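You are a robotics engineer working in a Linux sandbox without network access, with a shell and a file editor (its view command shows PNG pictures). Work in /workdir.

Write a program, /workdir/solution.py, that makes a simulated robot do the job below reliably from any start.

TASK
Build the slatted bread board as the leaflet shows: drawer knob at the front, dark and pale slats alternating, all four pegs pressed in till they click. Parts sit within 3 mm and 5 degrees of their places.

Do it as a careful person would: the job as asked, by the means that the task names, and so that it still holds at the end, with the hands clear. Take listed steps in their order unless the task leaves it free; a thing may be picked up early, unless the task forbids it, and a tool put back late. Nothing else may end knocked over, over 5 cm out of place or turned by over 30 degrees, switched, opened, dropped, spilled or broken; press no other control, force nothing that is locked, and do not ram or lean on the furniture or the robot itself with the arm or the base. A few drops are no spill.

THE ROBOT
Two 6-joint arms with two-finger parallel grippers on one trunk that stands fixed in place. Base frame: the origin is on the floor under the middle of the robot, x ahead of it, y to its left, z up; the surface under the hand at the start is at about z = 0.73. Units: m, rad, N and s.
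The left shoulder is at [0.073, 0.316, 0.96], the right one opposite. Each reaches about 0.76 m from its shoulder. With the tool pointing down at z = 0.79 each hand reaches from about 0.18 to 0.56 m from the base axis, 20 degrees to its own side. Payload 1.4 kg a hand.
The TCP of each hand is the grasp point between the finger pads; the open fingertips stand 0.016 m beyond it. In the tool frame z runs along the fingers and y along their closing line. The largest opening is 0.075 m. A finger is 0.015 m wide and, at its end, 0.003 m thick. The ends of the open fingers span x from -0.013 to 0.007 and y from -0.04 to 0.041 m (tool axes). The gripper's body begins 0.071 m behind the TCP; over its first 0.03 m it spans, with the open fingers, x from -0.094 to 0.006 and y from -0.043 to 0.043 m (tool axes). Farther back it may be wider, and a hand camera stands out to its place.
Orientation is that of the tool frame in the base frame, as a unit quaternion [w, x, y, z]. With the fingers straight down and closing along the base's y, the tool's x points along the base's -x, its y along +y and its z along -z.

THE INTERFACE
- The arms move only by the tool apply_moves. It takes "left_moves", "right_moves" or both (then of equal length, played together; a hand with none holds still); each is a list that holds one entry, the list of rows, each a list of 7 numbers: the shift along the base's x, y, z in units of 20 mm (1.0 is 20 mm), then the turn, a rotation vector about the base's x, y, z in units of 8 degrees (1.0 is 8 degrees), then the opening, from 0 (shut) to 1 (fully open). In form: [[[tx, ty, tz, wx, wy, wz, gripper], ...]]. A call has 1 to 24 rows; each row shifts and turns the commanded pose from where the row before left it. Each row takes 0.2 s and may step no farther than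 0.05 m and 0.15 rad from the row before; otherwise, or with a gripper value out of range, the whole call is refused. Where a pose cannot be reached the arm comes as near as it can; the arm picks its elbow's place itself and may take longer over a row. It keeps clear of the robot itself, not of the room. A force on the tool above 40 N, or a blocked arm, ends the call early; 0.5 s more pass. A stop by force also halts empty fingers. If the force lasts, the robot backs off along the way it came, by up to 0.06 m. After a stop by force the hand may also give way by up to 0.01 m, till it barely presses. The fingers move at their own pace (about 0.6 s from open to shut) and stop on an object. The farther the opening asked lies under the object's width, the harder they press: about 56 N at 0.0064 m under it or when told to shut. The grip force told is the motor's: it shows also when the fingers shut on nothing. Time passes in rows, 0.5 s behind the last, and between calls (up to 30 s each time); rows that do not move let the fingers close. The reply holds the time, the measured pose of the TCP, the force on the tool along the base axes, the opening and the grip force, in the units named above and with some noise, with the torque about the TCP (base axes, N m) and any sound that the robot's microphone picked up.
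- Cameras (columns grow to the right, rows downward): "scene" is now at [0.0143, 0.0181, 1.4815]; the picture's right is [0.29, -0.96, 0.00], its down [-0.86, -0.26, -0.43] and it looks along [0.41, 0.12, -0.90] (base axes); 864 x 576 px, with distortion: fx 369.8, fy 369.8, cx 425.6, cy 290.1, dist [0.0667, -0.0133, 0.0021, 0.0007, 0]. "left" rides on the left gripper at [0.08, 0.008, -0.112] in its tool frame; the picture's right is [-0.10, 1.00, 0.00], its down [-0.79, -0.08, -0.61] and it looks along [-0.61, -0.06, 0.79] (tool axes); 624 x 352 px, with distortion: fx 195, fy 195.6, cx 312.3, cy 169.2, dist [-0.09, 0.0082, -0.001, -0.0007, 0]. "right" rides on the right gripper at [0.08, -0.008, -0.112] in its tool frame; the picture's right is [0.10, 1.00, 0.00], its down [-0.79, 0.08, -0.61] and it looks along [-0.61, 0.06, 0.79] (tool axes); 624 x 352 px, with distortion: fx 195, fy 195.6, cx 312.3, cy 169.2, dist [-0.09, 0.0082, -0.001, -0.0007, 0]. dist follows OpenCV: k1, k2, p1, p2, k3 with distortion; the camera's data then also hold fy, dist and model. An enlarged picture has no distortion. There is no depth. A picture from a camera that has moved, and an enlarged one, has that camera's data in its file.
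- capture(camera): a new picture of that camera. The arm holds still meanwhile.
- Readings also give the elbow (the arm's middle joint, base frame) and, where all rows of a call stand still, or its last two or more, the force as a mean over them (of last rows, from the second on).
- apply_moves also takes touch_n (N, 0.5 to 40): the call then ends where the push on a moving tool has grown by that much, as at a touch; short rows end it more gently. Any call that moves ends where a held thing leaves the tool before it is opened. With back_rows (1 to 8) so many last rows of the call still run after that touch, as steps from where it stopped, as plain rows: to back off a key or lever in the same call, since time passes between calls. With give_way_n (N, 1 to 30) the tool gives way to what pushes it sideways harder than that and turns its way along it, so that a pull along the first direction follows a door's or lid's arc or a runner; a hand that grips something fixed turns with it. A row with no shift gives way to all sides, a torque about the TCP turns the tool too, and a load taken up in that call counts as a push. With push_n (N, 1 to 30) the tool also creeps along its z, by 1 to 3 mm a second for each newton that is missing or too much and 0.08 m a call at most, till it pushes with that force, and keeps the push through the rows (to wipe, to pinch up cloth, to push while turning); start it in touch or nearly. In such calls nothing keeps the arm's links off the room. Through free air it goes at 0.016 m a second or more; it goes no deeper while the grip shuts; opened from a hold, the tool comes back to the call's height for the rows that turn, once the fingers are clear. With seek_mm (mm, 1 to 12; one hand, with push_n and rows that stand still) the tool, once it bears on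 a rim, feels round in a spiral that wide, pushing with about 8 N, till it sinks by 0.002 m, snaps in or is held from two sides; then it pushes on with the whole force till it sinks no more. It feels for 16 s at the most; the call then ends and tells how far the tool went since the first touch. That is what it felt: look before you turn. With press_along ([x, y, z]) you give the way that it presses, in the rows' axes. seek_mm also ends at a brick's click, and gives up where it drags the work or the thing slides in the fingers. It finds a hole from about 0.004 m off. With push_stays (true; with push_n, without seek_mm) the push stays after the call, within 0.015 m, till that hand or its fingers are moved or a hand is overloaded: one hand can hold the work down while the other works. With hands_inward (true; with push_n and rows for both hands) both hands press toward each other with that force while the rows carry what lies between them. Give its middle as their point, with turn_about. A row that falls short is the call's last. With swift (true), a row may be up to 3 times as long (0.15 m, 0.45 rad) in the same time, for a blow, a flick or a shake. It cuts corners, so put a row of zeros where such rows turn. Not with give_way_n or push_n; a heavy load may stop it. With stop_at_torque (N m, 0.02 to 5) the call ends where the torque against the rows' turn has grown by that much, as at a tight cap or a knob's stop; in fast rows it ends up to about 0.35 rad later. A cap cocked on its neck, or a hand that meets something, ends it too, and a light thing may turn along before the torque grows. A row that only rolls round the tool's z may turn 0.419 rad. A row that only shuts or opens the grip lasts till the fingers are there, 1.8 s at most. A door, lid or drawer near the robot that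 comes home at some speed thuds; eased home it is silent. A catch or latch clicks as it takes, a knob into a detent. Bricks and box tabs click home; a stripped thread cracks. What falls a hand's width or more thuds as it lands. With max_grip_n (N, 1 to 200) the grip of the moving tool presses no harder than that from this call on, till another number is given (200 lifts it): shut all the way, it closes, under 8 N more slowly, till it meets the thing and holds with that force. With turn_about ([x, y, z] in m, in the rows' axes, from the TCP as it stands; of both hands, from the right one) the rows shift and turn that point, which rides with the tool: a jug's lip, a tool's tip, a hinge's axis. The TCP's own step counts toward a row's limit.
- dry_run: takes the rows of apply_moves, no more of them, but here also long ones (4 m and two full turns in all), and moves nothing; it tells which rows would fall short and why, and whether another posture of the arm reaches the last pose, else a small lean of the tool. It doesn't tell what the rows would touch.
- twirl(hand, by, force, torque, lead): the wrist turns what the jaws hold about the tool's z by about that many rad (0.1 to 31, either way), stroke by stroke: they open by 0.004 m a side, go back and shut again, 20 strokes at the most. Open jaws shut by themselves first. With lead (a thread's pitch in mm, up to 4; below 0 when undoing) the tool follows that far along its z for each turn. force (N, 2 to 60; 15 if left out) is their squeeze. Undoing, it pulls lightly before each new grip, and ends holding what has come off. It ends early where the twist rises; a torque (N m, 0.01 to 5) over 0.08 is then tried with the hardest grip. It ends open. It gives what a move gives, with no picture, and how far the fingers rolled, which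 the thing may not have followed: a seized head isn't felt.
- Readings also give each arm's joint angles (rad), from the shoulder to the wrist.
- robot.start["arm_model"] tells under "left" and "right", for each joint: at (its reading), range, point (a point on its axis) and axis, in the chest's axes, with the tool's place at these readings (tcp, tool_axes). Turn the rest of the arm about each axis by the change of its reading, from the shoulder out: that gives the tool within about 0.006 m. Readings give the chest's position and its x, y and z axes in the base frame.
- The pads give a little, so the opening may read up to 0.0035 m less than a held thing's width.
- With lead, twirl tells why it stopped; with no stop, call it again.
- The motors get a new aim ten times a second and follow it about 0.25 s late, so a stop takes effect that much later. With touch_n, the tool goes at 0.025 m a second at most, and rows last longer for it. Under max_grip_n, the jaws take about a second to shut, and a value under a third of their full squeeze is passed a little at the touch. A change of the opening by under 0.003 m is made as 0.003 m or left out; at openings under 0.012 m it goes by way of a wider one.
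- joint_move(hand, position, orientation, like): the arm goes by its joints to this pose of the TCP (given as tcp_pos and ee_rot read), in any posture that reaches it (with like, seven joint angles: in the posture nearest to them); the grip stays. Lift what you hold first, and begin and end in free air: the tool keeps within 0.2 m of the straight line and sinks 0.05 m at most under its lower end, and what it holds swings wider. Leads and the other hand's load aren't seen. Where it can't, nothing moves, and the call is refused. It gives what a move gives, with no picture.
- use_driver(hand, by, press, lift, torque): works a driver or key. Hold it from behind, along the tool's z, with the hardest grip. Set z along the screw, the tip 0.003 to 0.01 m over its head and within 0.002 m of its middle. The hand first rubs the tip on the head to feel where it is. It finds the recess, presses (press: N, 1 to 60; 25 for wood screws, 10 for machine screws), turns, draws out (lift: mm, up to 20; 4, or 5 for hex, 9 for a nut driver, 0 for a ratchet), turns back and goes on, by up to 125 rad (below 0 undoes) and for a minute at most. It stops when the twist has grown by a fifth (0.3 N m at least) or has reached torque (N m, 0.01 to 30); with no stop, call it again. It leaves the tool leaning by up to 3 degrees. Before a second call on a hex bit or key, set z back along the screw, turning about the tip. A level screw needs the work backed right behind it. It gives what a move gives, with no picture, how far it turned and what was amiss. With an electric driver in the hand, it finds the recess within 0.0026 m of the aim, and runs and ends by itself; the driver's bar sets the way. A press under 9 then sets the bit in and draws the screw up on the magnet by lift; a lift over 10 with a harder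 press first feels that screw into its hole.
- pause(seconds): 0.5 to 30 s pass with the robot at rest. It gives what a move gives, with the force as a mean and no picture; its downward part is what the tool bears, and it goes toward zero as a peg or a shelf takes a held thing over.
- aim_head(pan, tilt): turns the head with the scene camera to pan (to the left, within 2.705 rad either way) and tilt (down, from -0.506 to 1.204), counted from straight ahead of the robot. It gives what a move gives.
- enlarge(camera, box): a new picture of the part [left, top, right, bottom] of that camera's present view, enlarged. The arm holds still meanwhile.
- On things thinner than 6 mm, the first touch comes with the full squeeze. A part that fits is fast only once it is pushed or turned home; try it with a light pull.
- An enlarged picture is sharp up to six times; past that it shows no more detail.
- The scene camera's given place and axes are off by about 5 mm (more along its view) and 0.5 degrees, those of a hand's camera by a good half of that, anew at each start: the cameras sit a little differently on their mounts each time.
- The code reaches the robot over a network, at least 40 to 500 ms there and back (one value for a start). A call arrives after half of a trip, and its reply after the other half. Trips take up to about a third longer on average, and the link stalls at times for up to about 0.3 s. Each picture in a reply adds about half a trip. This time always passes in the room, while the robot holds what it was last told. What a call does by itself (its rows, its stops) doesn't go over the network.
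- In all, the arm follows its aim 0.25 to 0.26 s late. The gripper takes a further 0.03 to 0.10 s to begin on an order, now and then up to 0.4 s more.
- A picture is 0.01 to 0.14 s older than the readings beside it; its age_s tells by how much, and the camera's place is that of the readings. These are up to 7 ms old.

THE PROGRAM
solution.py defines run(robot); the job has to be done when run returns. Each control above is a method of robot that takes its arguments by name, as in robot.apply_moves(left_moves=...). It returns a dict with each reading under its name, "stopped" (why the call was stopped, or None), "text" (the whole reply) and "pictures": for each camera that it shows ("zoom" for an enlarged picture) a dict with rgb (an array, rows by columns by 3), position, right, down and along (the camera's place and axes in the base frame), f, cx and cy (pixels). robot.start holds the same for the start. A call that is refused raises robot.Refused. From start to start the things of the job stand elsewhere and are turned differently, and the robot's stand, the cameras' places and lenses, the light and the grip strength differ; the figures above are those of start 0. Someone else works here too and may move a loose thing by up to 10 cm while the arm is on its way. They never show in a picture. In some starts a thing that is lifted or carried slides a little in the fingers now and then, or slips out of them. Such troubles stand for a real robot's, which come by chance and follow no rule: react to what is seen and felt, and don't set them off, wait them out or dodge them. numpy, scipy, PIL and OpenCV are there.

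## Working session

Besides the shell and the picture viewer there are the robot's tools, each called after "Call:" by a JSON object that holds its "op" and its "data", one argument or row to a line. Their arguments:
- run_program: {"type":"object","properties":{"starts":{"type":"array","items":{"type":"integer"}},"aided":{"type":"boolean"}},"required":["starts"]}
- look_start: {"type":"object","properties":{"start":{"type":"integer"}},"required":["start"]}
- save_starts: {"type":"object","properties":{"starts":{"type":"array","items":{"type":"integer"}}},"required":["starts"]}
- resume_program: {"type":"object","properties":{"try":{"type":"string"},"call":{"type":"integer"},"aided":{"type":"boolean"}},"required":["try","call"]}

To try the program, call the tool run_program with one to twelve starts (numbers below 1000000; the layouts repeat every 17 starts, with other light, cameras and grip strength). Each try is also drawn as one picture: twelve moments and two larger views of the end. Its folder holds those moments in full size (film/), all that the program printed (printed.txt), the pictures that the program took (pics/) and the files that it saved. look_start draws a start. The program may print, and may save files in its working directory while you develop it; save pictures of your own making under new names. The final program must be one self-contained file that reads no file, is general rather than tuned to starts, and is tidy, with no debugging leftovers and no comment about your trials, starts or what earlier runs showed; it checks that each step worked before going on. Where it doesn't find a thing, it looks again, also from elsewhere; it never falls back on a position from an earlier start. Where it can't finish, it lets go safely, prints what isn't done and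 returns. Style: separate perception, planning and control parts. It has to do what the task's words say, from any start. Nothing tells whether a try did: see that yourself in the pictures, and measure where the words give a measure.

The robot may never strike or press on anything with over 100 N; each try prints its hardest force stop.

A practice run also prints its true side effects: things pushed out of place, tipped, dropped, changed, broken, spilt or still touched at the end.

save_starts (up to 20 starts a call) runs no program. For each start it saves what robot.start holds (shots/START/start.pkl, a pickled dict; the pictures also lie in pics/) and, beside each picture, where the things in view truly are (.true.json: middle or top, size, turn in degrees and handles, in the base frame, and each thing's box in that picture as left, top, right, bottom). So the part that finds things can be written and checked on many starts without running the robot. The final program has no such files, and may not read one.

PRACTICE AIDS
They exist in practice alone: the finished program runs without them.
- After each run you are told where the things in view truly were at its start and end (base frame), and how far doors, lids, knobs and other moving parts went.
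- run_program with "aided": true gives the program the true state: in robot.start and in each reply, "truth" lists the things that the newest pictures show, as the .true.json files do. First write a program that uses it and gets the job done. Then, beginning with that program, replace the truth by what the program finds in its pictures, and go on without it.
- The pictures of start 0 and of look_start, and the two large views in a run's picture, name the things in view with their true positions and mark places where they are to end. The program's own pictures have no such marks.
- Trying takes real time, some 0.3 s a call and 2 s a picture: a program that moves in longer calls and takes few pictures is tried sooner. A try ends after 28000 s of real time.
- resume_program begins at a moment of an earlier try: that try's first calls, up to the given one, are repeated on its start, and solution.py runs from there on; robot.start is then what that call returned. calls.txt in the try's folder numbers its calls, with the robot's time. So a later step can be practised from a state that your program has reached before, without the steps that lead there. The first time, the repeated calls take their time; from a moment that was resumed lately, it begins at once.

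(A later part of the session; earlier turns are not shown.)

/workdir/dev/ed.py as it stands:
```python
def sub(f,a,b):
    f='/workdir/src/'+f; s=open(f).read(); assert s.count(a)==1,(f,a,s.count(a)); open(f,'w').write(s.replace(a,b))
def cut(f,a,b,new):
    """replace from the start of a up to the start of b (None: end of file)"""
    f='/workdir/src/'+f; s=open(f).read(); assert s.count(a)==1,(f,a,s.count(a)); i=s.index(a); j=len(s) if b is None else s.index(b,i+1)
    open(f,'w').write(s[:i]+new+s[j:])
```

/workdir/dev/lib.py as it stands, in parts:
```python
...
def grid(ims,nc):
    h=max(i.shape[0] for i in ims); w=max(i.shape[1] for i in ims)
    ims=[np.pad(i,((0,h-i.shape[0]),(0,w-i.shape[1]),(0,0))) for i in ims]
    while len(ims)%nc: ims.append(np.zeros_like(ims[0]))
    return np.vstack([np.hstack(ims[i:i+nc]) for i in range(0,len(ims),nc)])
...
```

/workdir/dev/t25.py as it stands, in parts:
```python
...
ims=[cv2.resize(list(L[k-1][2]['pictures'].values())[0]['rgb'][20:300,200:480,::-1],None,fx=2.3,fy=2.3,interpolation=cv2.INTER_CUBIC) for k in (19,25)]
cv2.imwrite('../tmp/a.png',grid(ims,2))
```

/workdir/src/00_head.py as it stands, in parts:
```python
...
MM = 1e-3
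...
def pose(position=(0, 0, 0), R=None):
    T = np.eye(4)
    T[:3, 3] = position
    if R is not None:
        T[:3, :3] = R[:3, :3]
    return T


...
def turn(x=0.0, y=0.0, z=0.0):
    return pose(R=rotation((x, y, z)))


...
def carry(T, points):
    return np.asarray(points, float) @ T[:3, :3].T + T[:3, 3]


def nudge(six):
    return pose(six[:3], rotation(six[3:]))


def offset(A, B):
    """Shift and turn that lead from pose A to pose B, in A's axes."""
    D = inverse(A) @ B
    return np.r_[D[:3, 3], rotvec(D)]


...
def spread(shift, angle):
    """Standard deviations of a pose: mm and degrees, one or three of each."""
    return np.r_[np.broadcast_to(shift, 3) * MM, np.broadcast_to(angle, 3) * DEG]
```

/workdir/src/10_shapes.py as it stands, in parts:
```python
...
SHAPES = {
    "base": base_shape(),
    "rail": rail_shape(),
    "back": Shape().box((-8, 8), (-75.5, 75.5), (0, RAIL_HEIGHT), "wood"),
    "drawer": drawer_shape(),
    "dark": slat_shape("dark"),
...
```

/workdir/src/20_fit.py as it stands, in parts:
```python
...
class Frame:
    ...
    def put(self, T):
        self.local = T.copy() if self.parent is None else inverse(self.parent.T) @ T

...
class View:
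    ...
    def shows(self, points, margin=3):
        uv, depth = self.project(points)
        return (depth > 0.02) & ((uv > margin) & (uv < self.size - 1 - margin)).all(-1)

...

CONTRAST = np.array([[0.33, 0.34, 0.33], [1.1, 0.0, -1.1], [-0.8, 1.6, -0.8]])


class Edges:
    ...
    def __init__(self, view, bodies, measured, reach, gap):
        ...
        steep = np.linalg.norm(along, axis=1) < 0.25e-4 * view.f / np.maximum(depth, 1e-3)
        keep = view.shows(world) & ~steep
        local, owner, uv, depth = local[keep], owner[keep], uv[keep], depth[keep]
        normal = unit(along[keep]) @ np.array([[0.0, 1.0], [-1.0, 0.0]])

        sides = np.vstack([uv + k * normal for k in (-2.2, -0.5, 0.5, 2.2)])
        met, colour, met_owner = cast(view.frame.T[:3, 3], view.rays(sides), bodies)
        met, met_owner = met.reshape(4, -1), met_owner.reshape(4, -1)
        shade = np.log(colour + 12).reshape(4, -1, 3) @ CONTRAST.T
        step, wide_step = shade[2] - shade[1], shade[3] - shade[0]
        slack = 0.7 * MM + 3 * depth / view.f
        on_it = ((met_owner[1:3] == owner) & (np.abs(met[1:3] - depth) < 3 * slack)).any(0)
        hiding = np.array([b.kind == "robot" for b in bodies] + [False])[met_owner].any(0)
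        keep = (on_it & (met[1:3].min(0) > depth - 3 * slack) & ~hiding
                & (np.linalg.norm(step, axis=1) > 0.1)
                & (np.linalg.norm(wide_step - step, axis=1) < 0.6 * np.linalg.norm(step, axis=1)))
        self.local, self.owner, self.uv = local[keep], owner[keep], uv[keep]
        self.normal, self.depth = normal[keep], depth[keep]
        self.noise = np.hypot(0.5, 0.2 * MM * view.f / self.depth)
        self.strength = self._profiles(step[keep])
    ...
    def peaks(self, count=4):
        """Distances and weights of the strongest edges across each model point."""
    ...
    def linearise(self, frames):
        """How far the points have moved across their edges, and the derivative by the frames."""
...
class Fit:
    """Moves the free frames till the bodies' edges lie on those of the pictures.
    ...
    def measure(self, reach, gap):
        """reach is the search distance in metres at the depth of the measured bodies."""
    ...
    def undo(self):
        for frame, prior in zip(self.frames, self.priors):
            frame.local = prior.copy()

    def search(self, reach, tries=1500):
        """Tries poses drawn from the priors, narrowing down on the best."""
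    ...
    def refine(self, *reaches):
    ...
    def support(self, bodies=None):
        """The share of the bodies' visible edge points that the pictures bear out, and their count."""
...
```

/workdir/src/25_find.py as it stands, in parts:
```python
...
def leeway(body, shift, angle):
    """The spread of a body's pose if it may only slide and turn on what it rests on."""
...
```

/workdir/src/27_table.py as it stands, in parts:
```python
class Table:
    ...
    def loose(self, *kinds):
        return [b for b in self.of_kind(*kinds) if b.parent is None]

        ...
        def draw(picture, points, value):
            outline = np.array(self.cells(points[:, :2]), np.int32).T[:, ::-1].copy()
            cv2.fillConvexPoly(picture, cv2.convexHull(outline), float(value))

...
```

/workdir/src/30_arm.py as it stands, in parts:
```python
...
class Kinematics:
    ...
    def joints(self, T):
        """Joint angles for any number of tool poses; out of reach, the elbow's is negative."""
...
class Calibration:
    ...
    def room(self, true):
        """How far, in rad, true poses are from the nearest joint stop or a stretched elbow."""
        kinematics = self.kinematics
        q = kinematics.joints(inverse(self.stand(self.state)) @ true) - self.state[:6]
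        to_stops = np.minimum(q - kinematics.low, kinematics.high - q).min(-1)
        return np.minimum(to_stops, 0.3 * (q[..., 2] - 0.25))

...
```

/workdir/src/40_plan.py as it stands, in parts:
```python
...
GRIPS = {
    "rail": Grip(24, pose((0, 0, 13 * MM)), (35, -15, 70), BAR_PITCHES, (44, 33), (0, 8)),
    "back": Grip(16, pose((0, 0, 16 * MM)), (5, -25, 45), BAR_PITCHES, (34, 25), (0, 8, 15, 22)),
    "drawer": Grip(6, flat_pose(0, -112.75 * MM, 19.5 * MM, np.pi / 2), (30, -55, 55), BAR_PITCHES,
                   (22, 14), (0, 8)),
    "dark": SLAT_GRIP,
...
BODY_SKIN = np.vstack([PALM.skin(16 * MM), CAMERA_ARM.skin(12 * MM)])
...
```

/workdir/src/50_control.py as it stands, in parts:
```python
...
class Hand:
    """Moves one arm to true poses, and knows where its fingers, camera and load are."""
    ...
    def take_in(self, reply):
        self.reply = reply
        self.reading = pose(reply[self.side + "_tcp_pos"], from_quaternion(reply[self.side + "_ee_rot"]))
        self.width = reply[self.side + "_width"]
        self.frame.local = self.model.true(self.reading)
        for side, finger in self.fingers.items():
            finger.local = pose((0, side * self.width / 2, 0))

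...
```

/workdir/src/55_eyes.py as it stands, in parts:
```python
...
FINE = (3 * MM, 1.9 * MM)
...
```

View /workdir/tmp/a.png

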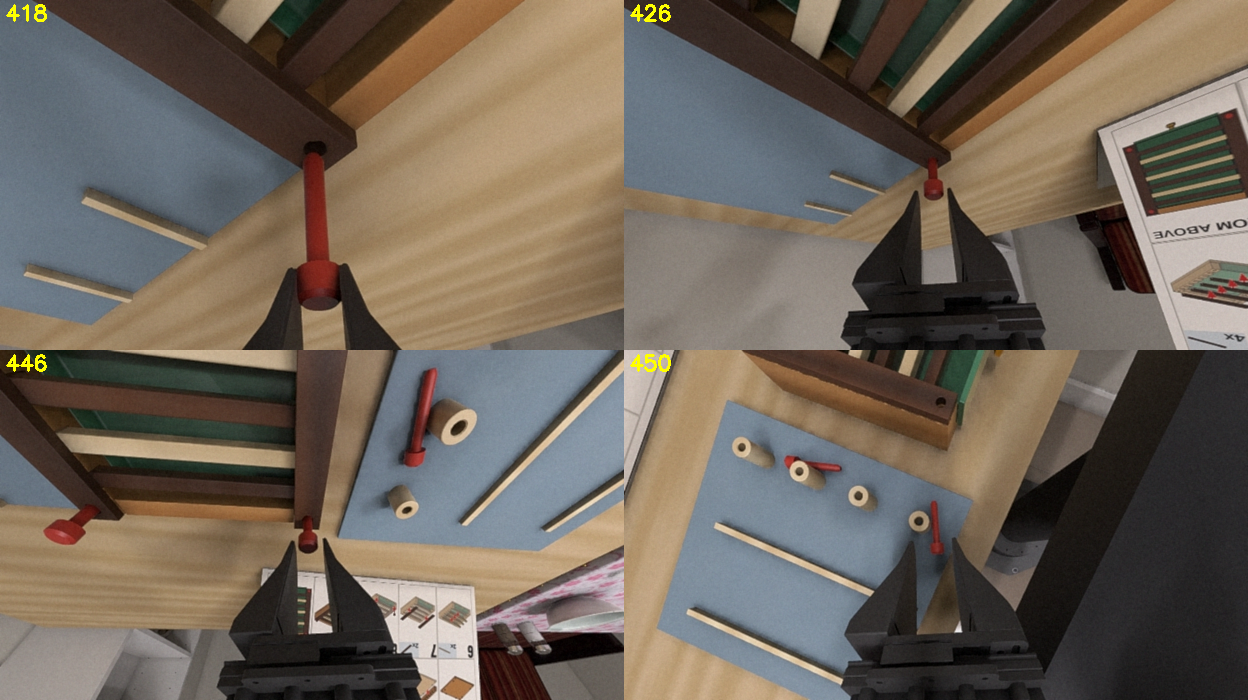

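```bash
cd /workdir; python3 - <<'E'
import pickle,numpy as np,glob,re,collections
s,L=pickle.load(open('/workdir/runs/009_start2/log.pkl','rb'))
for k in (447,449,451): print(L[k-1][2]['text'],'\n')
c=collections.Counter()
for f in glob.glob('runs/00[6-9]*/log.pkl'):
    s,L=pickle.load(open(f,'rb'))
    for i,(n,kw,r) in enumerate(L):
        for line in r['text'].split('\n'):
            if not re.match(r'(time_s|left_|right_|chest|head pan)',line) and n=='apply_moves': print(f[5:16],i+1,line[:250])
print(s['arm_model']['left'])
E
```

```text
time_s: 742.9
left_tcp_pos: [0.2486, 0.2359, 0.8452]
left_ee_rot: [0.155, 0.817, -0.496, 0.251]
left_wrist_force: [1.3, -0.9, 1.8]
left_torque: [0.02, 0.05, 0.04]
left_width: 0.0294
left_finger_force: 0.0
left_joint angles: [-0.38, -0.213, 0.0, 2.855, 0.436, 0.976, 1.689]
left_elbow: [0.027, 0.287, 1.2181]
left hand out of reach, approached as far as the arm can: row 20 (row 20: the arm would meet the robot's body; short by 0.011 m and 0.0 rad)
right_tcp_pos: [0.328, -0.2996, 1.162]
right_ee_rot: [0.453, 0.002, 0.891, -0.003]
right_wrist_force: [0.1, 1.0, 0.1]
right_torque: [0.01, -0.02, 0.0]
right_width: 0.0299
right_finger_force: 0.1
right_joint angles: [0.009, -0.496, 0.0, 1.686, 1.011, 1.583, 0.005]
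right_elbow: [-0.045, -0.301, 1.192]
left joints allow a turn about the tool's z of: [4.189, 0.0]
chest position: [-0.0, 0.0, 0.96]
chest axes: [[1.0, 0.0, 0.0], [0.0, 1.0, 0.0], [0.0, 0.0, 1.0]]
head pan, tilt: [0.148, 1.1] 

time_s: 744.9
left_tcp_pos: [0.2489, 0.2362, 0.8277]
left_ee_rot: [0.153, 0.817, -0.496, 0.252]
left_wrist_force: [-0.5, -0.2, 1.3]
left_torque: [0.03, 0.0, 0.03]
left_width: 0.0294
left_finger_force: 0.1
left_joint angles: [-0.382, -0.106, 0.0, 2.89, 0.291, 0.974, 1.689]
left_elbow: [0.0531, 0.297, 1.2231]
left hand out of reach, approached as far as the arm can: row 3 (row 3: the arm would meet the robot's body; short by 0.008 m and 0.0 rad)
right_tcp_pos: [0.328, -0.2996, 1.162]
right_ee_rot: [0.453, 0.002, 0.891, -0.003]
right_wrist_force: [-0.2, 0.4, 0.0]
right_torque: [-0.01, -0.03, -0.01]
right_width: 0.0299
right_finger_force: 0.1
right_joint angles: [0.009, -0.496, 0.0, 1.686, 1.011, 1.583, 0.005]
right_elbow: [-0.045, -0.301, 1.192]
left joints allow a turn about the tool's z of: [4.189, 0.0]
chest position: [-0.0, 0.0, 0.96]
chest axes: [[1.0, 0.0, 0.0], [0.0, 1.0, 0.0], [0.0, 0.0, 1.0]]
head pan, tilt: [0.148, 1.1] 

time_s: 746.8
left_tcp_pos: [0.2492, 0.2365, 0.8223]
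left_ee_rot: [0.154, 0.817, -0.495, 0.251]
left_wrist_force: [0.7, -0.5, -0.3]
left_torque: [0.03, 0.04, 0.03]
left_width: 0.0294
left_finger_force: 0.1
left_joint angles: [-0.384, -0.068, 0.0, 2.896, 0.253, 0.976, 1.686]
left_elbow: [0.062, 0.3009, 1.2229]
left hand out of reach, approached as far as the arm can: row 2 (row 2: the arm would meet the robot's body; short by 0.012 m and 0.0 rad)
right_tcp_pos: [0.328, -0.2996, 1.162]
right_ee_rot: [0.453, 0.002, 0.891, -0.003]
right_wrist_force: [0.1, -0.1, -1.1]
right_torque: [0.01, -0.04, 0.0]
right_width: 0.0299
right_finger_force: 0.1
right_joint angles: [0.009, -0.496, 0.0, 1.686, 1.011, 1.583, 0.005]
right_elbow: [-0.045, -0.301, 1.192]
left joints allow a turn about the tool's z of: [4.189, 0.0]
chest position: [-0.0, 0.0, 0.96]
chest axes: [[1.0, 0.0, 0.0], [0.0, 1.0, 0.0], [0.0, 0.0, 1.0]]
head pan, tilt: [0.148, 1.1] 

009_start13 1 left joints allow a turn about the tool's z of: [2.094, -2.094]
009_start13 2 right joints allow a turn about the tool's z of: [2.094, -2.094]
009_start13 10 right joints allow a turn about the tool's z of: [1.571, -2.618]
009_start13 14 right joints allow a turn about the tool's z of: [2.443, -1.745]
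009_start13 16 right joints allow a turn about the tool's z of: [1.92, -2.269]
009_start13 18 right joints allow a turn about the tool's z of: [1.92, -2.269]
009_start13 20 right joints allow a turn about the tool's z of: [1.92, -2.269]
009_start13 21 right joints allow a turn about the tool's z of: [1.92, -2.269]
009_start13 22 right joints allow a turn about the tool's z of: [1.92, -2.269]
009_start13 22 stopped in row 6 (right hand): the held thing left the tool; the commanded pose is now the measured one
009_start13 23 right joints allow a turn about the tool's z of: [1.92, -2.269]
009_start13 24 right joints allow a turn about the tool's z of: [2.094, -2.094]
009_start13 29 right joints allow a turn about the tool's z of: [1.92, -2.269]
009_start13 31 right joints allow a turn about the tool's z of: [1.92, -2.269]
009_start13 33 right joints allow a turn about the tool's z of: [1.92, -2.269]
009_start13 34 right joints allow a turn about the tool's z of: [1.92, -2.269]
009_start13 35 right joints allow a turn about the tool's z of: [1.92, -2.269]
009_start13 36 right joints allow a turn about the tool's z of: [1.92, -2.269]
009_start13 38 right joints allow a turn about the tool's z of: [0.0, -4.014]
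009_start13 40 right joints allow a turn about the tool's z of: [0.0, -4.014]
009_start13 41 right joints allow a turn about the tool's z of: [0.0, -4.014]
009_start13 42 right joints allow a turn about the tool's z of: [0.0, -4.014]
009_start13 43 right joints allow a turn about the tool's z of: [0.0, -4.014]
009_start13 44 right joints allow a turn about the tool's z of: [0.0, -4.014]
009_start13 45 right joints allow a turn about the tool's z of: [2.967, -1.222]
009_start13 46 right joints allow a turn about the tool's z of: [3.491, -0.698]
009_start13 48 right joints allow a turn about the tool's z of: [3.491, -0.698]
009_start13 50 right joints allow a turn about the tool's z of: [3.491, -0.698]
009_start13 51 right joints allow a turn about the tool's z of: [3.491, -0.698]
009_start13 52 right joints allow a turn about the tool's z of: [3.491, -0.698]
009_start13 54 right joints allow a turn about the tool's z of: [1.745, -2.269]
009_start13 56 right joints allow a turn about the tool's z of: [1.745, -2.269]
009_start13 58 right joints allow a turn about the tool's z of: [1.745, -2.269]
009_start13 59 right joints allow a turn about the tool's z of: [1.745, -2.269]
009_start13 60 right joints allow a turn about the tool's z of: [1.745, -2.269]
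009_start13 61 right joints allow a turn about the tool's z of: [1.745, -2.269]
009_start13 62 right joints allow a turn about the tool's z of: [1.745, -2.269]
009_start13 63 right joints allow a turn about the tool's z of: [1.745, -2.269]
009_start13 64 right joints allow a turn about the tool's z of: [1.745, -2.269]
009_start13 65 right joints allow a turn about the tool's z of: [1.745, -2.269]
009_start13 66 right joints allow a turn about the tool's z of: [1.745, -2.269]
009_start13 67 right joints allow a turn about the tool's z of: [1.745, -2.269]
009_start13 68 right joints allow a turn about the tool's z of: [2.094, -2.094]
009_start13 70 right joints allow a turn about the tool's z of: [2.094, -2.094]
009_start13 72 right joints allow a turn about the tool's z of: [2.094, -2.094]
009_start13 73 right joints allow a turn about the tool's z of: [2.094, -2.094]
009_start13 74 right joints allow a turn about the tool's z of: [2.094, -2.094]
009_start13 75 right joints allow a turn about the tool's z of: [2.094, -2.094]
009_start13 77 right joints allow a turn about the tool's z of: [1.571, -2.618]
009_start13 79 right joints allow a turn about the tool's z of: [1.571, -2.618]
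009_start13 80 right joints allow a turn about the tool's z of: [1.396, -2.618]
009_start13 82 right joints allow a turn about the tool's z of: [1.396, -2.618]
009_start13 83 right joints allow a turn about the tool's z of: [1.396, -2.618]
009_start13 84 right joints allow a turn about the tool's z of: [1.396, -2.618]
009_start13 85 right joints allow a turn about the tool's z of: [1.571, -2.618]
009_start13 86 right joints allow a turn about the tool's z of: [1.571, -2.618]
009_start13 87 right joints allow a turn about the tool's z of: [1.571, -2.618]
009_start13 88 right joints allow a turn about the tool's z of: [1.571, -2.618]
009_start13 89 right joints allow a turn about the tool's z of: [2.094, -2.094]
008_start7/ 1 left joints allow a turn about the tool's z of: [2.094, -2.094]
008_start7/ 2 right joints allow a turn about the tool's z of: [2.094, -2.094]
008_start7/ 10 left joints allow a turn about the tool's z of: [2.443, -1.745]
008_start7/ 14 left joints allow a turn about the tool's z of: [1.396, -2.793]
008_start7/ 16 left joints allow a turn about the tool's z of: [2.967, -1.222]
008_start7/ 18 left joints allow a turn about the tool's z of: [2.967, -1.222]
008_start7/ 20 left joints allow a turn about the tool's z of: [2.967, -1.222]
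008_start7/ 21 left joints allow a turn about the tool's z of: [2.967, -1.222]
008_start7/ 22 left joints allow a turn about the tool's z of: [2.967, -1.222]
008_start7/ 24 left joints allow a turn about the tool's z of: [3.84, -0.175]
008_start7/ 26 left joints allow a turn about the tool's z of: [3.84, -0.175]
008_start7/ 27 left joints allow a turn about the tool's z of: [3.84, -0.175]
008_start7/ 28 left joints allow a turn about the tool's z of: [3.84, -0.175]
008_start7/ 29 left joints allow a turn about the tool's z of: [3.84, -0.175]
008_start7/ 30 left joints allow a turn about the tool's z of: [3.84, -0.175]
008_start7/ 31 left joints allow a turn about the tool's z of: [1.047, -3.142]
008_start7/ 32 left joints allow a turn about the tool's z of: [0.524, -3.665]
008_start7/ 34 left joints allow a turn about the tool's z of: [0.524, -3.665]
008_start7/ 36 left joints allow a turn about the tool's z of: [0.524, -3.665]
008_start7/ 37 left joints allow a turn about the tool's z of: [0.524, -3.665]
008_start7/ 38 left joints allow a turn about the tool's z of: [0.524, -3.665]
008_start7/ 40 left joints allow a turn about the tool's z of: [2.618, -1.571]
008_start7/ 42 left joints allow a turn about the tool's z of: [2.618, -1.571]
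008_start7/ 44 left joints allow a turn about the tool's z of: [2.618, -1.571]
008_start7/ 45 left joints allow a turn about the tool's z of: [2.618, -1.571]
008_start7/ 46 left joints allow a turn about the tool's z of: [2.618, -1.571]
008_start7/ 47 left joints allow a turn about the tool's z of: [2.618, -1.571]
008_start7/ 48 left joints allow a turn about the tool's z of: [2.618, -1.571]
008_start7/ 49 left joints allow a turn about the tool's z of: [2.618, -1.571]
008_start7/ 50 left joints allow a turn about the tool's z of: [2.618, -1.571]
008_start7/ 51 left joints allow a turn about the tool's z of: [2.618, -1.571]
008_start7/ 53 left joints allow a turn about the tool's z of: [2.618, -1.571]
008_start7/ 54 left joints allow a turn about the tool's z of: [3.142, -1.047]
008_start7/ 56 left joints allow a turn about the tool's z of: [3.142, -1.047]
008_start7/ 58 left joints allow a turn about the tool's z of: [3.142, -1.047]
008_start7/ 59 left joints allow a turn about the tool's z of: [3.142, -1.047]
008_start7/ 60 left joints allow a turn about the tool's z of: [3.142, -1.047]
008_start7/ 62 left joints allow a turn about the tool's z of: [2.269, -1.92]
008_start7/ 64 left joints allow a turn about the tool's z of: [2.269, -1.92]
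008_start7/ 65 left joints allow a turn about the tool's z of: [2.269, -1.92]
008_start7/ 67 left joints allow a turn about the tool's z of: [2.269, -1.92]
008_start7/ 68 left joints allow a turn about the tool's z of: [2.269, -1.92]
008_start7/ 69 left joints allow a turn about the tool's z of: [2.269, -1.92]
008_start7/ 70 left joints allow a turn about the tool's z of: [2.269, -1.92]
008_start7/ 71 left joints allow a turn about the tool's z of: [2.269, -1.92]
008_start7/ 72 left joints allow a turn about the tool's z of: [2.269, -1.92]
008_start7/ 73 left joints allow a turn about the tool's z of: [2.269, -1.92]
008_start7/ 74 left joints allow a turn about the tool's z of: [2.269, -1.92]
008_start7/ 76 left joints allow a turn about the tool's z of: [2.269, -1.92]
008_start7/ 77 left joints allow a turn about the tool's z of: [2.269, -1.92]
008_start7/ 79 left joints allow a turn about the tool's z of: [2.269, -1.92]
008_start7/ 81 left joints allow a turn about the tool's z of: [2.269, -1.92]
008_start7/ 82 left joints allow a turn about the tool's z of: [2.269, -1.92]
008_start7/ 83 left joints allow a turn about the tool's z of: [2.443, -1.745]
008_start7/ 84 left joints allow a turn about the tool's z of: [2.443, -1.92]
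008_start7/ 85 left joints allow a turn about the tool's z of: [2.443, -1.745]
008_start7/ 86 left joints allow a turn about the tool's z of: [2.443, -1.745]
008_start7/ 87 left joints allow a turn about the tool's z of: [2.443, -1.745]
008_start7/ 89 left joints allow a turn about the tool's z of: [0.175, -0.349]
008_start7/ 91 left joints allow a turn about the tool's z of: [0.175, -0.349]
008_start7/ 93 left joints allow a turn about the tool's z of: [0.175, -0.524]
008_start7/ 94 left joints allow a turn about the tool's z of: [0.175, -0.524]
008_start7/ 95 left joints allow a turn about the tool's z of: [0.175, -0.349]
008_start7/ 97 left joints allow a turn about the tool's z of: [3.142, -0.873]
008_start7/ 98 left joints allow a turn about the tool's z of: [4.014, -0.175]
008_start7/ 100 left joints allow a turn about the tool's z of: [4.014, -0.175]
008_start7/ 101 left joints allow a turn about the tool's z of: [4.014, -0.175]
008_start7/ 103 left joints allow a turn about the tool's z of: [4.014, -0.175]
008_start7/ 104 left joints allow a turn about the tool's z of: [4.014, -0.175]
008_start7/ 105 left joints allow a turn about the tool's z of: [4.014, -0.175]
008_start7/ 106 left joints allow a turn about the tool's z of: [4.014, -0.175]
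008_start7/ 107 left joints allow a turn about the tool's z of: [4.014, -0.175]
008_start7/ 108 left joints allow a turn about the tool's z of: [4.014, -0.175]
008_start7/ 109 left joints allow a turn about the tool's z of: [4.014, -0.175]
008_start7/ 110 left joints allow a turn about the tool's z of: [4.014, -0.175]
008_start7/ 111 left joints allow a turn about the tool's z of: [4.014, -0.175]
008_start7/ 112 left joints allow a turn about the tool's z of: [4.014, -0.175]
008_start7/ 113 left joints allow a turn about the tool's z of: [4.014, -0.175]
008_start7/ 115 left joints allow a turn about the tool's z of: [4.014, -0.175]
008_start7/ 116 left joints allow a turn about the tool's z of: [4.014, -0.175]
008_start7/ 117 left joints allow a turn about the tool's z of: [4.014, -0.175]
008_start7/ 118 left joints allow a turn about the tool's z of: [4.014, -0.175]
008_start7/ 119 left joints allow a turn about the tool's z of: [4.014, -0.175]
008_start7/ 120 left joints allow a turn about the tool's z of: [4.014, -0.175]
008_start7/ 121 left joints allow a turn about the tool's z of: [4.014, -0.175]
008_start7/ 122 left joints allow a turn about the tool's z of: [4.014, -0.175]
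008_start7/ 124 left joints allow a turn about the tool's z of: [4.014, -0.175]
008_start7/ 125 left joints allow a turn about the tool's z of: [2.094, -2.094]
008_start7/ 126 right joints allow a turn about the tool's z of: [1.047, -2.967]
008_start7/ 130 right joints allow a turn about the tool's z of: [2.094, -2.094]
008_start7/ 132 right joints allow a turn about the tool's z of: [3.665, -0.698]
008_start7/ 134 right joints allow a turn about the tool's z of: [3.665, -0.524]
008_start7/ 136 right joints allow a turn about the tool's z of: [3.665, -0.524]
008_start7/ 137 right joints allow a turn about the tool's z of: [3.665, -0.524]
008_start7/ 138 right joints allow a turn about the tool's z of: [3.665, -0.524]
008_start7/ 140 right joints allow a turn about the tool's z of: [2.618, -1.571]
008_start7/ 142 right joints allow a turn about the tool's z of: [2.618, -1.571]
008_start7/ 143 right joints allow a turn about the tool's z of: [2.618, -1.571]
008_start7/ 145 right joints allow a turn about the tool's z of: [2.618, -1.571]
008_start7/ 146 right joints allow a turn about the tool's z of: [2.618, -1.571]
008_start7/ 147 right joints allow a turn about the tool's z of: [2.618, -1.571]
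008_start7/ 148 right joints allow a turn about the tool's z of: [2.618, -1.571]
008_start7/ 149 right joints allow a turn about the tool's z of: [2.618, -1.571]
008_start7/ 150 right joints allow a turn about the tool's z of: [2.618, -1.571]
008_start7/ 151 right joints allow a turn about the tool's z of: [2.618, -1.571]
008_start7/ 152 right joints allow a turn about the tool's z of: [2.618, -1.571]Traceback (most recent call last):
  File "<stdin>", line 6, in <module>
ValueError: too many values to unpack (expected 2)
```

```bash
cd /workdir; python3 - <<'E'
import pickle,numpy as np,glob,re,collections
mx=[]
for f in sorted(glob.glob('runs/00[8-9]*/log.pkl')):
    s,L=pickle.load(open(f,'rb'))
    for i,(n,kw,r) in enumerate(L):
        if n!='apply_moves': continue
        side='left' if 'left_moves' in kw else 'right'
        for line in r['text'].split('\n'):
            if 'out of reach' in line: print(f[5:16],i+1,line[line.index('(')+1:][:90],r[side+'_joint angles'])
        mx.append((r[side+'_joint angles'][3],f[5:16],i+1,r[side+'_joint angles']))
print(sorted(mx)[-9:-5]); print(s['arm_model']['left']['range'])
E
```

```text
009_start2/ 447 row 20: the arm would meet the robot's body; short by 0.011 m and 0.0 rad) [-0.38, -0.213, 0.0, 2.855, 0.436, 0.976, 1.689]
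009_start2/ 449 row 3: the arm would meet the robot's body; short by 0.008 m and 0.0 rad) [-0.382, -0.106, 0.0, 2.89, 0.291, 0.974, 1.689]
009_start2/ 451 row 2: the arm would meet the robot's body; short by 0.012 m and 0.0 rad) [-0.384, -0.068, 0.0, 2.896, 0.253, 0.976, 1.686]
009_start2/ 452 row 2: the arm would meet the robot's body; short by 0.005 m and 0.0 rad) [-0.393, -0.024, 0.0, 2.899, 0.215, 0.97, 1.677]
009_start2/ 454 row 2: the arm would meet the robot's body; short by 0.006 m and 0.052 rad) [-0.38, -0.25, 0.0, 2.827, 0.506, 0.976, 1.679]
009_start4/ 305 row 3: the arm can't take that pose from this posture; short by 0.006 m and 0.0 rad) [0.232, 1.44, 0.0, 0.342, 1.246, 1.321, 1.759]
009_start4/ 306 row 3: the arm can't take that pose from this posture; short by 0.012 m and 0.0 rad) [0.232, 1.4, 0.0, 0.361, 1.267, 1.321, 1.759]
009_start4/ 309 row 4: the arm can't take that pose from this posture; short by 0.006 m and 0.0 rad) [0.234, 1.408, 0.0, 0.298, 1.309, 1.319, 1.754]
009_start4/ 313 row 1: the arm can't take that pose from this posture; short by 0.004 m and 0.017 rad) [0.236, 1.471, 0.0, 0.305, 1.243, 1.325, 1.763]
009_start4/ 314 row 2: the arm can't take that pose from this posture; short by 0.004 m and 0.0 rad) [0.237, 1.447, 0.0, 0.372, 1.21, 1.325, 1.763]
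[(2.721, '009_start2/', 145, [-0.15, 0.065, 0.0, 2.721, 0.347, 1.606, -1.735]), (2.726, '009_start10', 55, [0.452, 0.195, 0.0, 2.726, -0.37, 1.822, 0.342]), (2.726, '009_start10', 56, [0.452, 0.199, 0.0, 2.726, -0.374, 1.822, 0.342]), (2.827, '009_start2/', 454, [-0.38, -0.25, 0.0, 2.827, 0.506, 0.976, 1.679])]
[[-2.58309, 3.01942], [-1.53589, 2.05949], [0.0, 0.0], [0.03491, 3.05433], [-1.53589, 1.53589], [0.03491, 3.10669], [-2.05949, 2.05949]]
```

```bash
cd /workdir/dev; cat > t26.py <<'E'
from lib import *
class R: pass
for run,calls,side in (('009_start2',(447,449,451,452,454,145),'left'),('009_start4',(294,298,299,300,305,306,309,313,314),'right'),('009_start10',(55,),'right')):
    s,L=pickle.load(open(f'/workdir/runs/{run}/log.pkl','rb')); r=R(); r.start=s; h=Hand(r,side); K=h.model.kinematics
    for k in calls:
        h.take_in(L[k-1][2]); q=K.joints(h.reading)
        T=pose(K.foot)@turn(z=q[0])@pose((K.links[0],0,0)); a=T[:3,3]; b=carry(T@turn(y=q[1]),(0,0,K.links[1]))
        P=carry(h.reading,BODY_SKIN); t=np.clip((P-a)@(b-a)/np.sum((b-a)**2),0,1); d=np.linalg.norm(P-a-t[:,None]*(b-a),axis=1)
        print(run,k,q,h.model.room(h.reading).round(2),'upper',d.min().round(3),'col',np.linalg.norm((P-K.foot)[:,:2],axis=1).min().round(3))
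print(K.low,K.high,K.links,K.foot,K.wrist)
E
python3 t26.py
```

```text
009_start2 447 [ 0.38 -0.21  2.61  0.68  0.6  -1.69] 0.2 upper 0.087 col 0.085
009_start2 449 [ 0.38 -0.11  2.65  0.53  0.6  -1.69] 0.16 upper 0.088 col 0.085
009_start2 451 [ 0.38 -0.07  2.66  0.49  0.6  -1.69] 0.16 upper 0.089 col 0.086
009_start2 452 [ 0.39 -0.02  2.66  0.46  0.6  -1.68] 0.16 upper 0.09 col 0.086
009_start2 454 [ 0.38 -0.25  2.59  0.75  0.59 -1.68] 0.23 upper 0.089 col 0.087
009_start2 145 [ 0.44 -0.49  1.44  1.25 -0.01 -0.01] 0.36 upper 0.161 col 0.072
009_start4 294 [ 0.24  1.12  0.63  1.16 -0.2   1.77] 0.11 upper 0.218 col 0.471
009_start4 298 [ 0.25  1.19  0.67  1.04 -0.21  1.77] 0.13 upper 0.219 col 0.472
009_start4 299 [ 0.25  1.19  0.67  1.05 -0.21  1.77] 0.13 upper 0.219 col 0.472
009_start4 300 [ 0.25  1.13  0.62  1.16 -0.21  1.77] 0.11 upper 0.218 col 0.472
009_start4 305 [ 0.23  1.44  0.09  1.49 -0.25  1.76] -0.05 upper 0.218 col 0.49
009_start4 306 [ 0.23  1.4   0.11  1.51 -0.25  1.76] -0.04 upper 0.219 col 0.488
009_start4 309 [ 0.23  1.41  0.06  1.55 -0.25  1.76] -0.06 upper 0.219 col 0.489
009_start4 313 [ 0.24  1.47  0.07  1.48 -0.25  1.76] -0.05 upper 0.218 col 0.492
009_start4 314 [ 0.24  1.45  0.12  1.46 -0.25  1.76] -0.04 upper 0.218 col 0.49
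009_start10 55 [ 0.45  0.2   2.49 -0.13  0.25  0.34] 0.33 upper 0.125 col 0.123
[-2.58 -1.54 -0.2  -1.3  -1.54 -2.06] [3.02 2.06 2.81 1.78 1.54 2.06] [0.02 0.26 0.25 0.07] [ 0.06 -0.3   0.96] [-0.04 -0.   -0.17]
```

```bash
cd /workdir/dev; cat > snaplib.py <<'E'
from lib import *
import lib,__main__
class U(pickle.Unpickler):
    def find_class(s,m,n):
        if n in lib.__dict__ and m in('lib','builtins','__main__','replay') and n[0].isupper(): return lib.__dict__[n]
        return super().find_class(m,n)
def snaps(run):
    out=U(open(f'/workdir/snaps/{run}.pkl','rb')).load()
    for k,tag,(view,table,hb,hf,load,part,doubt) in out:
        view.image=cv2.GaussianBlur(view.rgb.astype(np.float32),(0,0),0.7)
        for b in table.bodies:
            if b.kind in SHAPES: b.shape=SHAPES[b.kind]
        yield k,tag,view,table,hb,hf,load,part,doubt
RUNS=['009_start%d'%s for s in (0,2,4,5,10,13)]
E
cat > t27.py <<'E'
from snaplib import *
import collections
res=collections.defaultdict(list)
for run in RUNS:
    for k,tag,view,tb,hb,hf,load,part,doubt in snaps(run):
        if tag!='part' or load or doubt[0]<2.5*MM: continue
        tcp=hf.T[:3,3]
        for b in tb.loose(*GRIPS):
            d=np.linalg.norm((b.probes-tcp)[:,:2],axis=1).min()
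            if d>0.16 or not view.shows(b.probes).any(): continue
            f=Fit([view],tb.bodies+hb,{b:leeway(b,1.5,0.7)},[b]).refine(4*MM,*FINE); sh,n=f.support(); f.undo()
            res[b.kind].append(sh if n>=12 else np.nan)
            if sh<0.5 and n>=12: print(run,k,b.kind,'target' if b is part else '',round(d,3),round(sh,2),n)
for k,v in res.items(): print(k,len(v),np.isnan(v).sum(),np.nanpercentile(v,[0,5,25,50]))
E
time python3 t27.py
```

```text
009_start0 17 rail  0.049 0.07 117
009_start0 54 rail target 0.003 0.03 115
009_start2 17 rail target 0.009 0.04 137
009_start2 460 peg target 0.002 0.29 14
drawer 21 0 [0.55 0.56 0.72 0.84]
rail 27 0 [0.03 0.05 0.75 0.81]
peg 35 12 [0.29 0.82 0.93 0.98]
back 5 0 [0.59 0.6  0.64 0.69]
dark 49 0 [0.65 0.69 0.73 0.89]
pale 63 0 [0.57 0.71 0.84 0.92]
keeper 13 0 [0.66 0.67 0.79 0.89]
real	0m8.103s
user	0m7.113s
sys	0m0.952s
```

```bash
cd /workdir/dev; cat > t28.py <<'E'
from snaplib import *
import collections
def dsupport(f,b):
    e=f.edges[0]; d,w=e.peaks(); mv,J=e.linearise([b])
    found=((np.abs(d-mv[:,None])<2.2*e.noise[:,None])&(w>0.3)).any(1)
    out=[]
    for c in (0,1):
        s=np.abs(J[:,c])/np.linalg.norm(J[:,:3],axis=1)>0.4
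        out+=[found[s].mean() if s.sum() else np.nan,s.sum()]
    return out
res=collections.defaultdict(list)
for run in RUNS:
    for k,tag,view,tb,hb,hf,load,part,doubt in snaps(run):
        if tag!='part' or load or doubt[0]<2.5*MM or part.kind in('peg','base'): continue
        T0=part.T
        for sh in (0,-30,30,55):
            part.put(T0@pose((0,sh*MM,0)) if part.kind!='drawer' else T0@pose((sh*MM,0,0)))
            f=Fit([view],tb.bodies+hb,{part:doubt},[part]).search(15*MM,800).refine(4*MM,*FINE)
            if f.support()[0]>0.4: res[part.kind,sh].append([f.support()[0]]+dsupport(f,part))
        part.put(T0)
for k,v in res.items():
    v=np.array(v); c=1 if k[0]=='drawer' else 3; print(k,len(v),'all',v[:,0].min().round(2),'along',np.sort(v[:,c])[[0,len(v)//8,len(v)//2,-1-len(v)//8,-1]],'n',v[:,c+1].min(),np.median(v[:,c+1]))
E
time python3 t28.py
```

```text
('rail', 0) 17 all 0.57 along [0.51 0.67 0.93 0.98 1.  ] n 35.0 46.0
('rail', -30) 17 all 0.41 along [0.25 0.43 0.54 0.6  0.63] n 36.0 47.0
('rail', 30) 17 all 0.43 along [0.28 0.47 0.51 0.61 0.76] n 29.0 41.0
('rail', 55) 16 all 0.42 along [0.38 0.42 0.5  0.59 0.62] n 22.0 35.5
('back', 0) 5 all 0.59 along [1. 1. 1. 1. 1.] n 5.0 7.0
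('back', -30) 5 all 0.42 along [0. 0. 0. 0. 0.] n 1.0 6.0
('back', 30) 4 all 0.5 along [0. 0. 0. 0. 0.] n 5.0 5.5
('drawer', 0) 8 all 0.64 along [0.52 0.62 0.93 0.95 0.98] n 42.0 63.0
('dark', 0) 16 all 0.65 along [0.8 1.  1.  1.  1. ] n 3.0 3.0
('dark', -30) 16 all 0.44 along [0.   0.   0.   0.   0.29] n 3.0 3.0
('dark', 30) 16 all 0.44 along [0.   0.   0.   0.14 0.29] n 3.0 3.5
('dark', 55) 16 all 0.41 along [0. 0. 0. 0. 0.] n 1.0 2.0
('pale', 0) 7 all 0.91 along [0.71 0.71 1.   1.   1.  ] n 1.0 1.0
('pale', -30) 7 all 0.63 along [0. 0. 0. 0. 0.] n 1.0 4.0
('pale', 30) 7 all 0.64 along [0. 0. 0. 0. 0.] n 1.0 3.0
('pale', 55) 7 all 0.62 along [ 0.  0.  0. nan nan] n 0.0 1.0
('keeper', 0) 6 all 0.68 along [0.83 0.83 0.89 1.   1.  ] n 10.0 18.0
('keeper', 30) 5 all 0.44 along [0.   0.   0.14 0.2  0.2 ] n 14.0 17.0
('keeper', 55) 6 all 0.43 along [0.   0.   0.12 0.25 0.25] n 8.0 11.5
('back', 55) 3 all 0.43 along [0.  0.  0.  0.2 0.2] n 2.0 2.0
('keeper', -30) 4 all 0.43 along [0.   0.   0.06 0.18 0.18] n 9.0 14.5
('drawer', 30) 5 all 0.54 along [0.15 0.15 0.18 0.62 0.62] n 33.0 34.0
('drawer', -30) 2 all 0.4 along [0.05 0.05 0.09 0.09 0.09] n 45.0 64.0
('drawer', 55) 1 all 0.43 along [0.07 0.07 0.07 0.07 0.07] n 41.0 41.0
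real	0m10.610s
user	0m9.895s
sys	0m0.708s
```

```bash
cd /workdir/dev; cat > t29.py <<'E'
from snaplib import *
ims=[]
for run,calls in (('009_start5',(144,171)),('009_start10',(129,248))):
    for k,tag,view,tb,hb,hf,load,part,doubt in snaps(run):
        if k in calls and tag=='load':
            f=Fit([view],tb.bodies+hb,{},None); f.measure(2*MM,7); im=draw(f,0,1.0); cv2.putText(im,f'{run} {k}',(5,20),0,0.6,(0,255,255),2); ims.append(im)
cv2.imwrite('../tmp/a.png',grid(ims,2))
E
time python3 t29.py
```

```text
real	0m2.092s
user	0m1.727s
sys	0m0.349s
```

View /workdir/tmp/a.png

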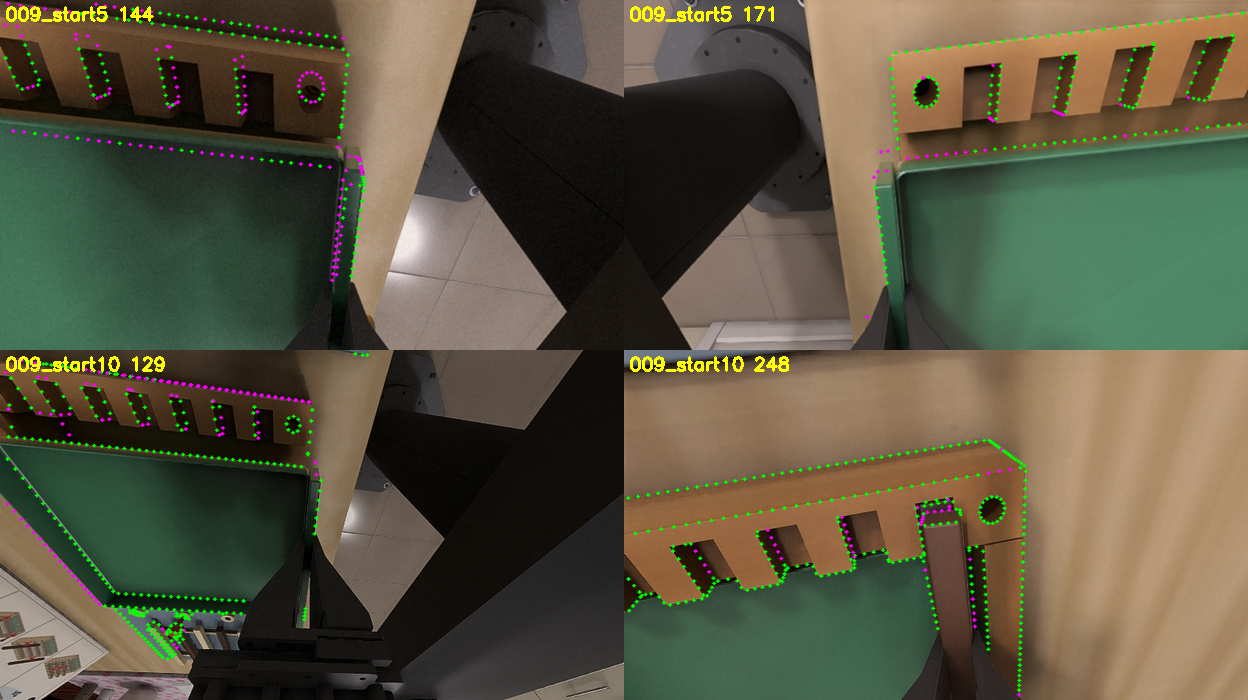

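```bash
cd /workdir/dev; cat > t30.py <<'E'
from snaplib import *
ims=[]
for run,calls in (('009_start5',(141,144)),('009_start10',(129,172))):
    for k,tag,view,tb,hb,hf,load,part,doubt in snaps(run):
        if k in calls and tag=='part':
            anchors=[b for b in tb.bodies if b is not load and view.shows(b.probes).any()]
            T0=hf.local.copy(); best=None; rng=np.random.default_rng(1); out=[]
            for t in range(10):
                hf.local=T0@nudge(rng.normal(size=6)*spread(1.5,0.5)*(t>0))
                f=Fit([view],tb.bodies+hb,{hf:spread(3,1)},anchors)
                if t: f.search(10*MM,1500)
                f.refine(4*MM,*FINE); sh,n=f.support(); out.append(f'{sh:.2f}')
                if best is None or sh>best[0]: best=sh,hf.local.copy(),draw(f,0,1.0)
            print(run,k,out,six(offset(T0,best[1]))); ims.append(best[2])
cv2.imwrite('../tmp/a.png',grid(ims,2))
E
time python3 t30.py
```

```text
009_start5 141 ['0.75', '0.75', '0.75', '0.75', '0.74', '0.67', '0.76', '0.75', '0.75', '0.76'] [-1.47  0.01  0.33 -0.01 -0.01  0.12]
009_start5 144 ['0.62', '0.62', '0.61', '0.64', '0.61', '0.57', '0.62', '0.58', '0.63', '0.62'] [-2.37  0.68  2.22 -0.2   2.15 -0.19]
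009_start10 129 ['0.63', '0.65', '0.65', '0.58', '0.65', '0.63', '0.56', '0.65', '0.55', '0.64'] [ 0.91  0.28  0.57  0.24  0.05 -0.09]
009_start10 172 ['0.64', '0.75', '0.73', '0.74', '0.66', '0.73', '0.57', '0.74', '0.74', '0.56'] [-0.15 -0.55 -0.2   0.15  0.01  0.43]
real	0m9.351s
user	0m9.071s
sys	0m0.271s
```

View /workdir/tmp/a.png

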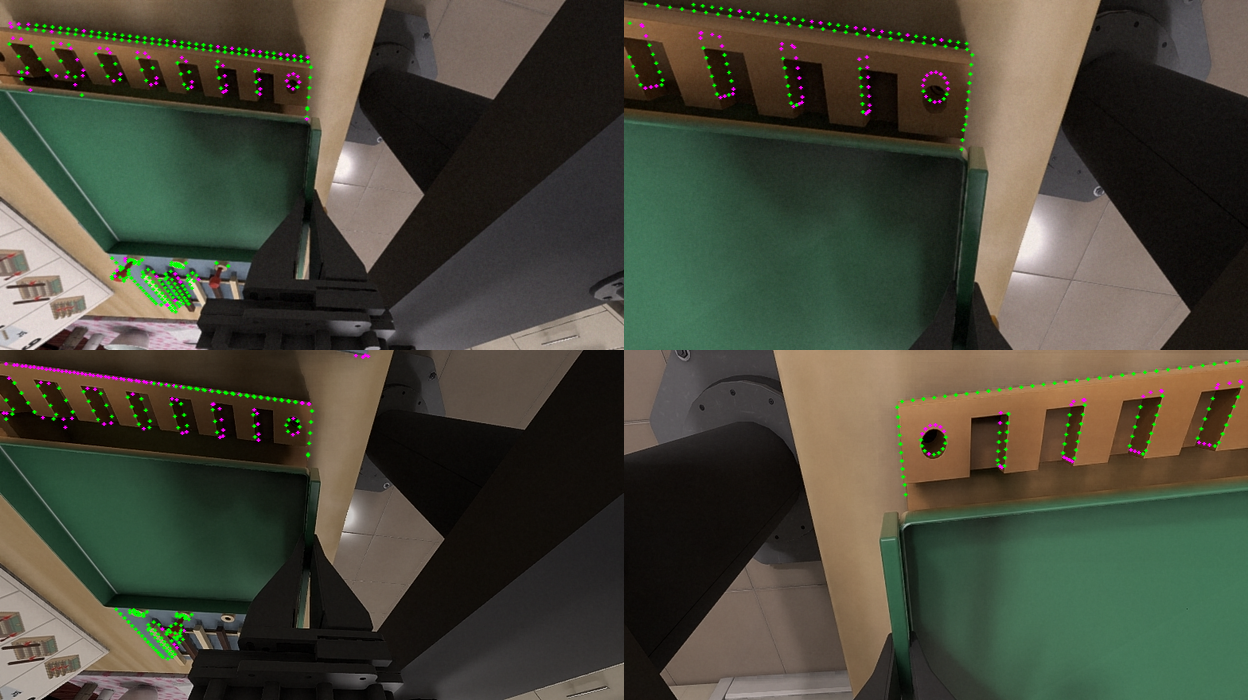

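```bash
cd /workdir/dev; python3 - <<'E'
from ed import *
sub('20_fit.py','''        shade = np.log(colour + 12).reshape(4, -1, 3) @ CONTRAST.T
''','''        shade = np.log(colour + 12).reshape(4, -1, 3) @ CONTRAST.T
        built = np.array([b.kind != "mat" for b in bodies] + [False])[met_owner]
        shade[..., 0] -= RECESS_SHADE * (built & (met > depth + 5 * MM))
''')
sub('20_fit.py','''[-0.8, 1.6, -0.8]])
''','''[-0.8, 1.6, -0.8]])
RECESS_SHADE = 0.3
''')
E
python3 t30.py; python3 t27.py
```

```text
009_start5 141 ['0.72', '0.72', '0.72', '0.72', '0.70', '0.72', '0.72', '0.72', '0.72', '0.72'] [ 2.2   0.34 -1.68 -0.37 -0.26 -0.07]
009_start5 144 ['0.58', '0.70', '0.71', '0.70', '0.62', '0.68', '0.63', '0.70', '0.69', '0.63'] [ 4.32  0.75 -2.52 -0.07 -1.78 -0.15]
009_start10 129 ['0.65', '0.66', '0.65', '0.66', '0.69', '0.66', '0.62', '0.65', '0.63', '0.63'] [-1.64 -0.46 -0.49 -0.18  0.1   0.35]
009_start10 172 ['0.81', '0.81', '0.81', '0.80', '0.81', '0.83', '0.81', '0.81', '0.81', '0.82'] [ 1.28 -0.23 -1.4   0.5  -0.09  0.36]
009_start0 17 rail  0.049 0.08 109
009_start0 54 rail target 0.003 0.03 130
009_start2 17 rail target 0.009 0.05 146
009_start2 460 peg target 0.002 0.29 14
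drawer 21 0 [0.61 0.7  0.76 0.87]
rail 27 0 [0.03 0.06 0.76 0.83]
peg 35 12 [0.29 0.82 0.88 0.93]
back 5 0 [0.65 0.66 0.71 0.72]
dark 49 0 [0.64 0.65 0.72 0.89]
pale 63 0 [0.57 0.6  0.85 0.92]
keeper 13 0 [0.66 0.67 0.74 0.89]
```

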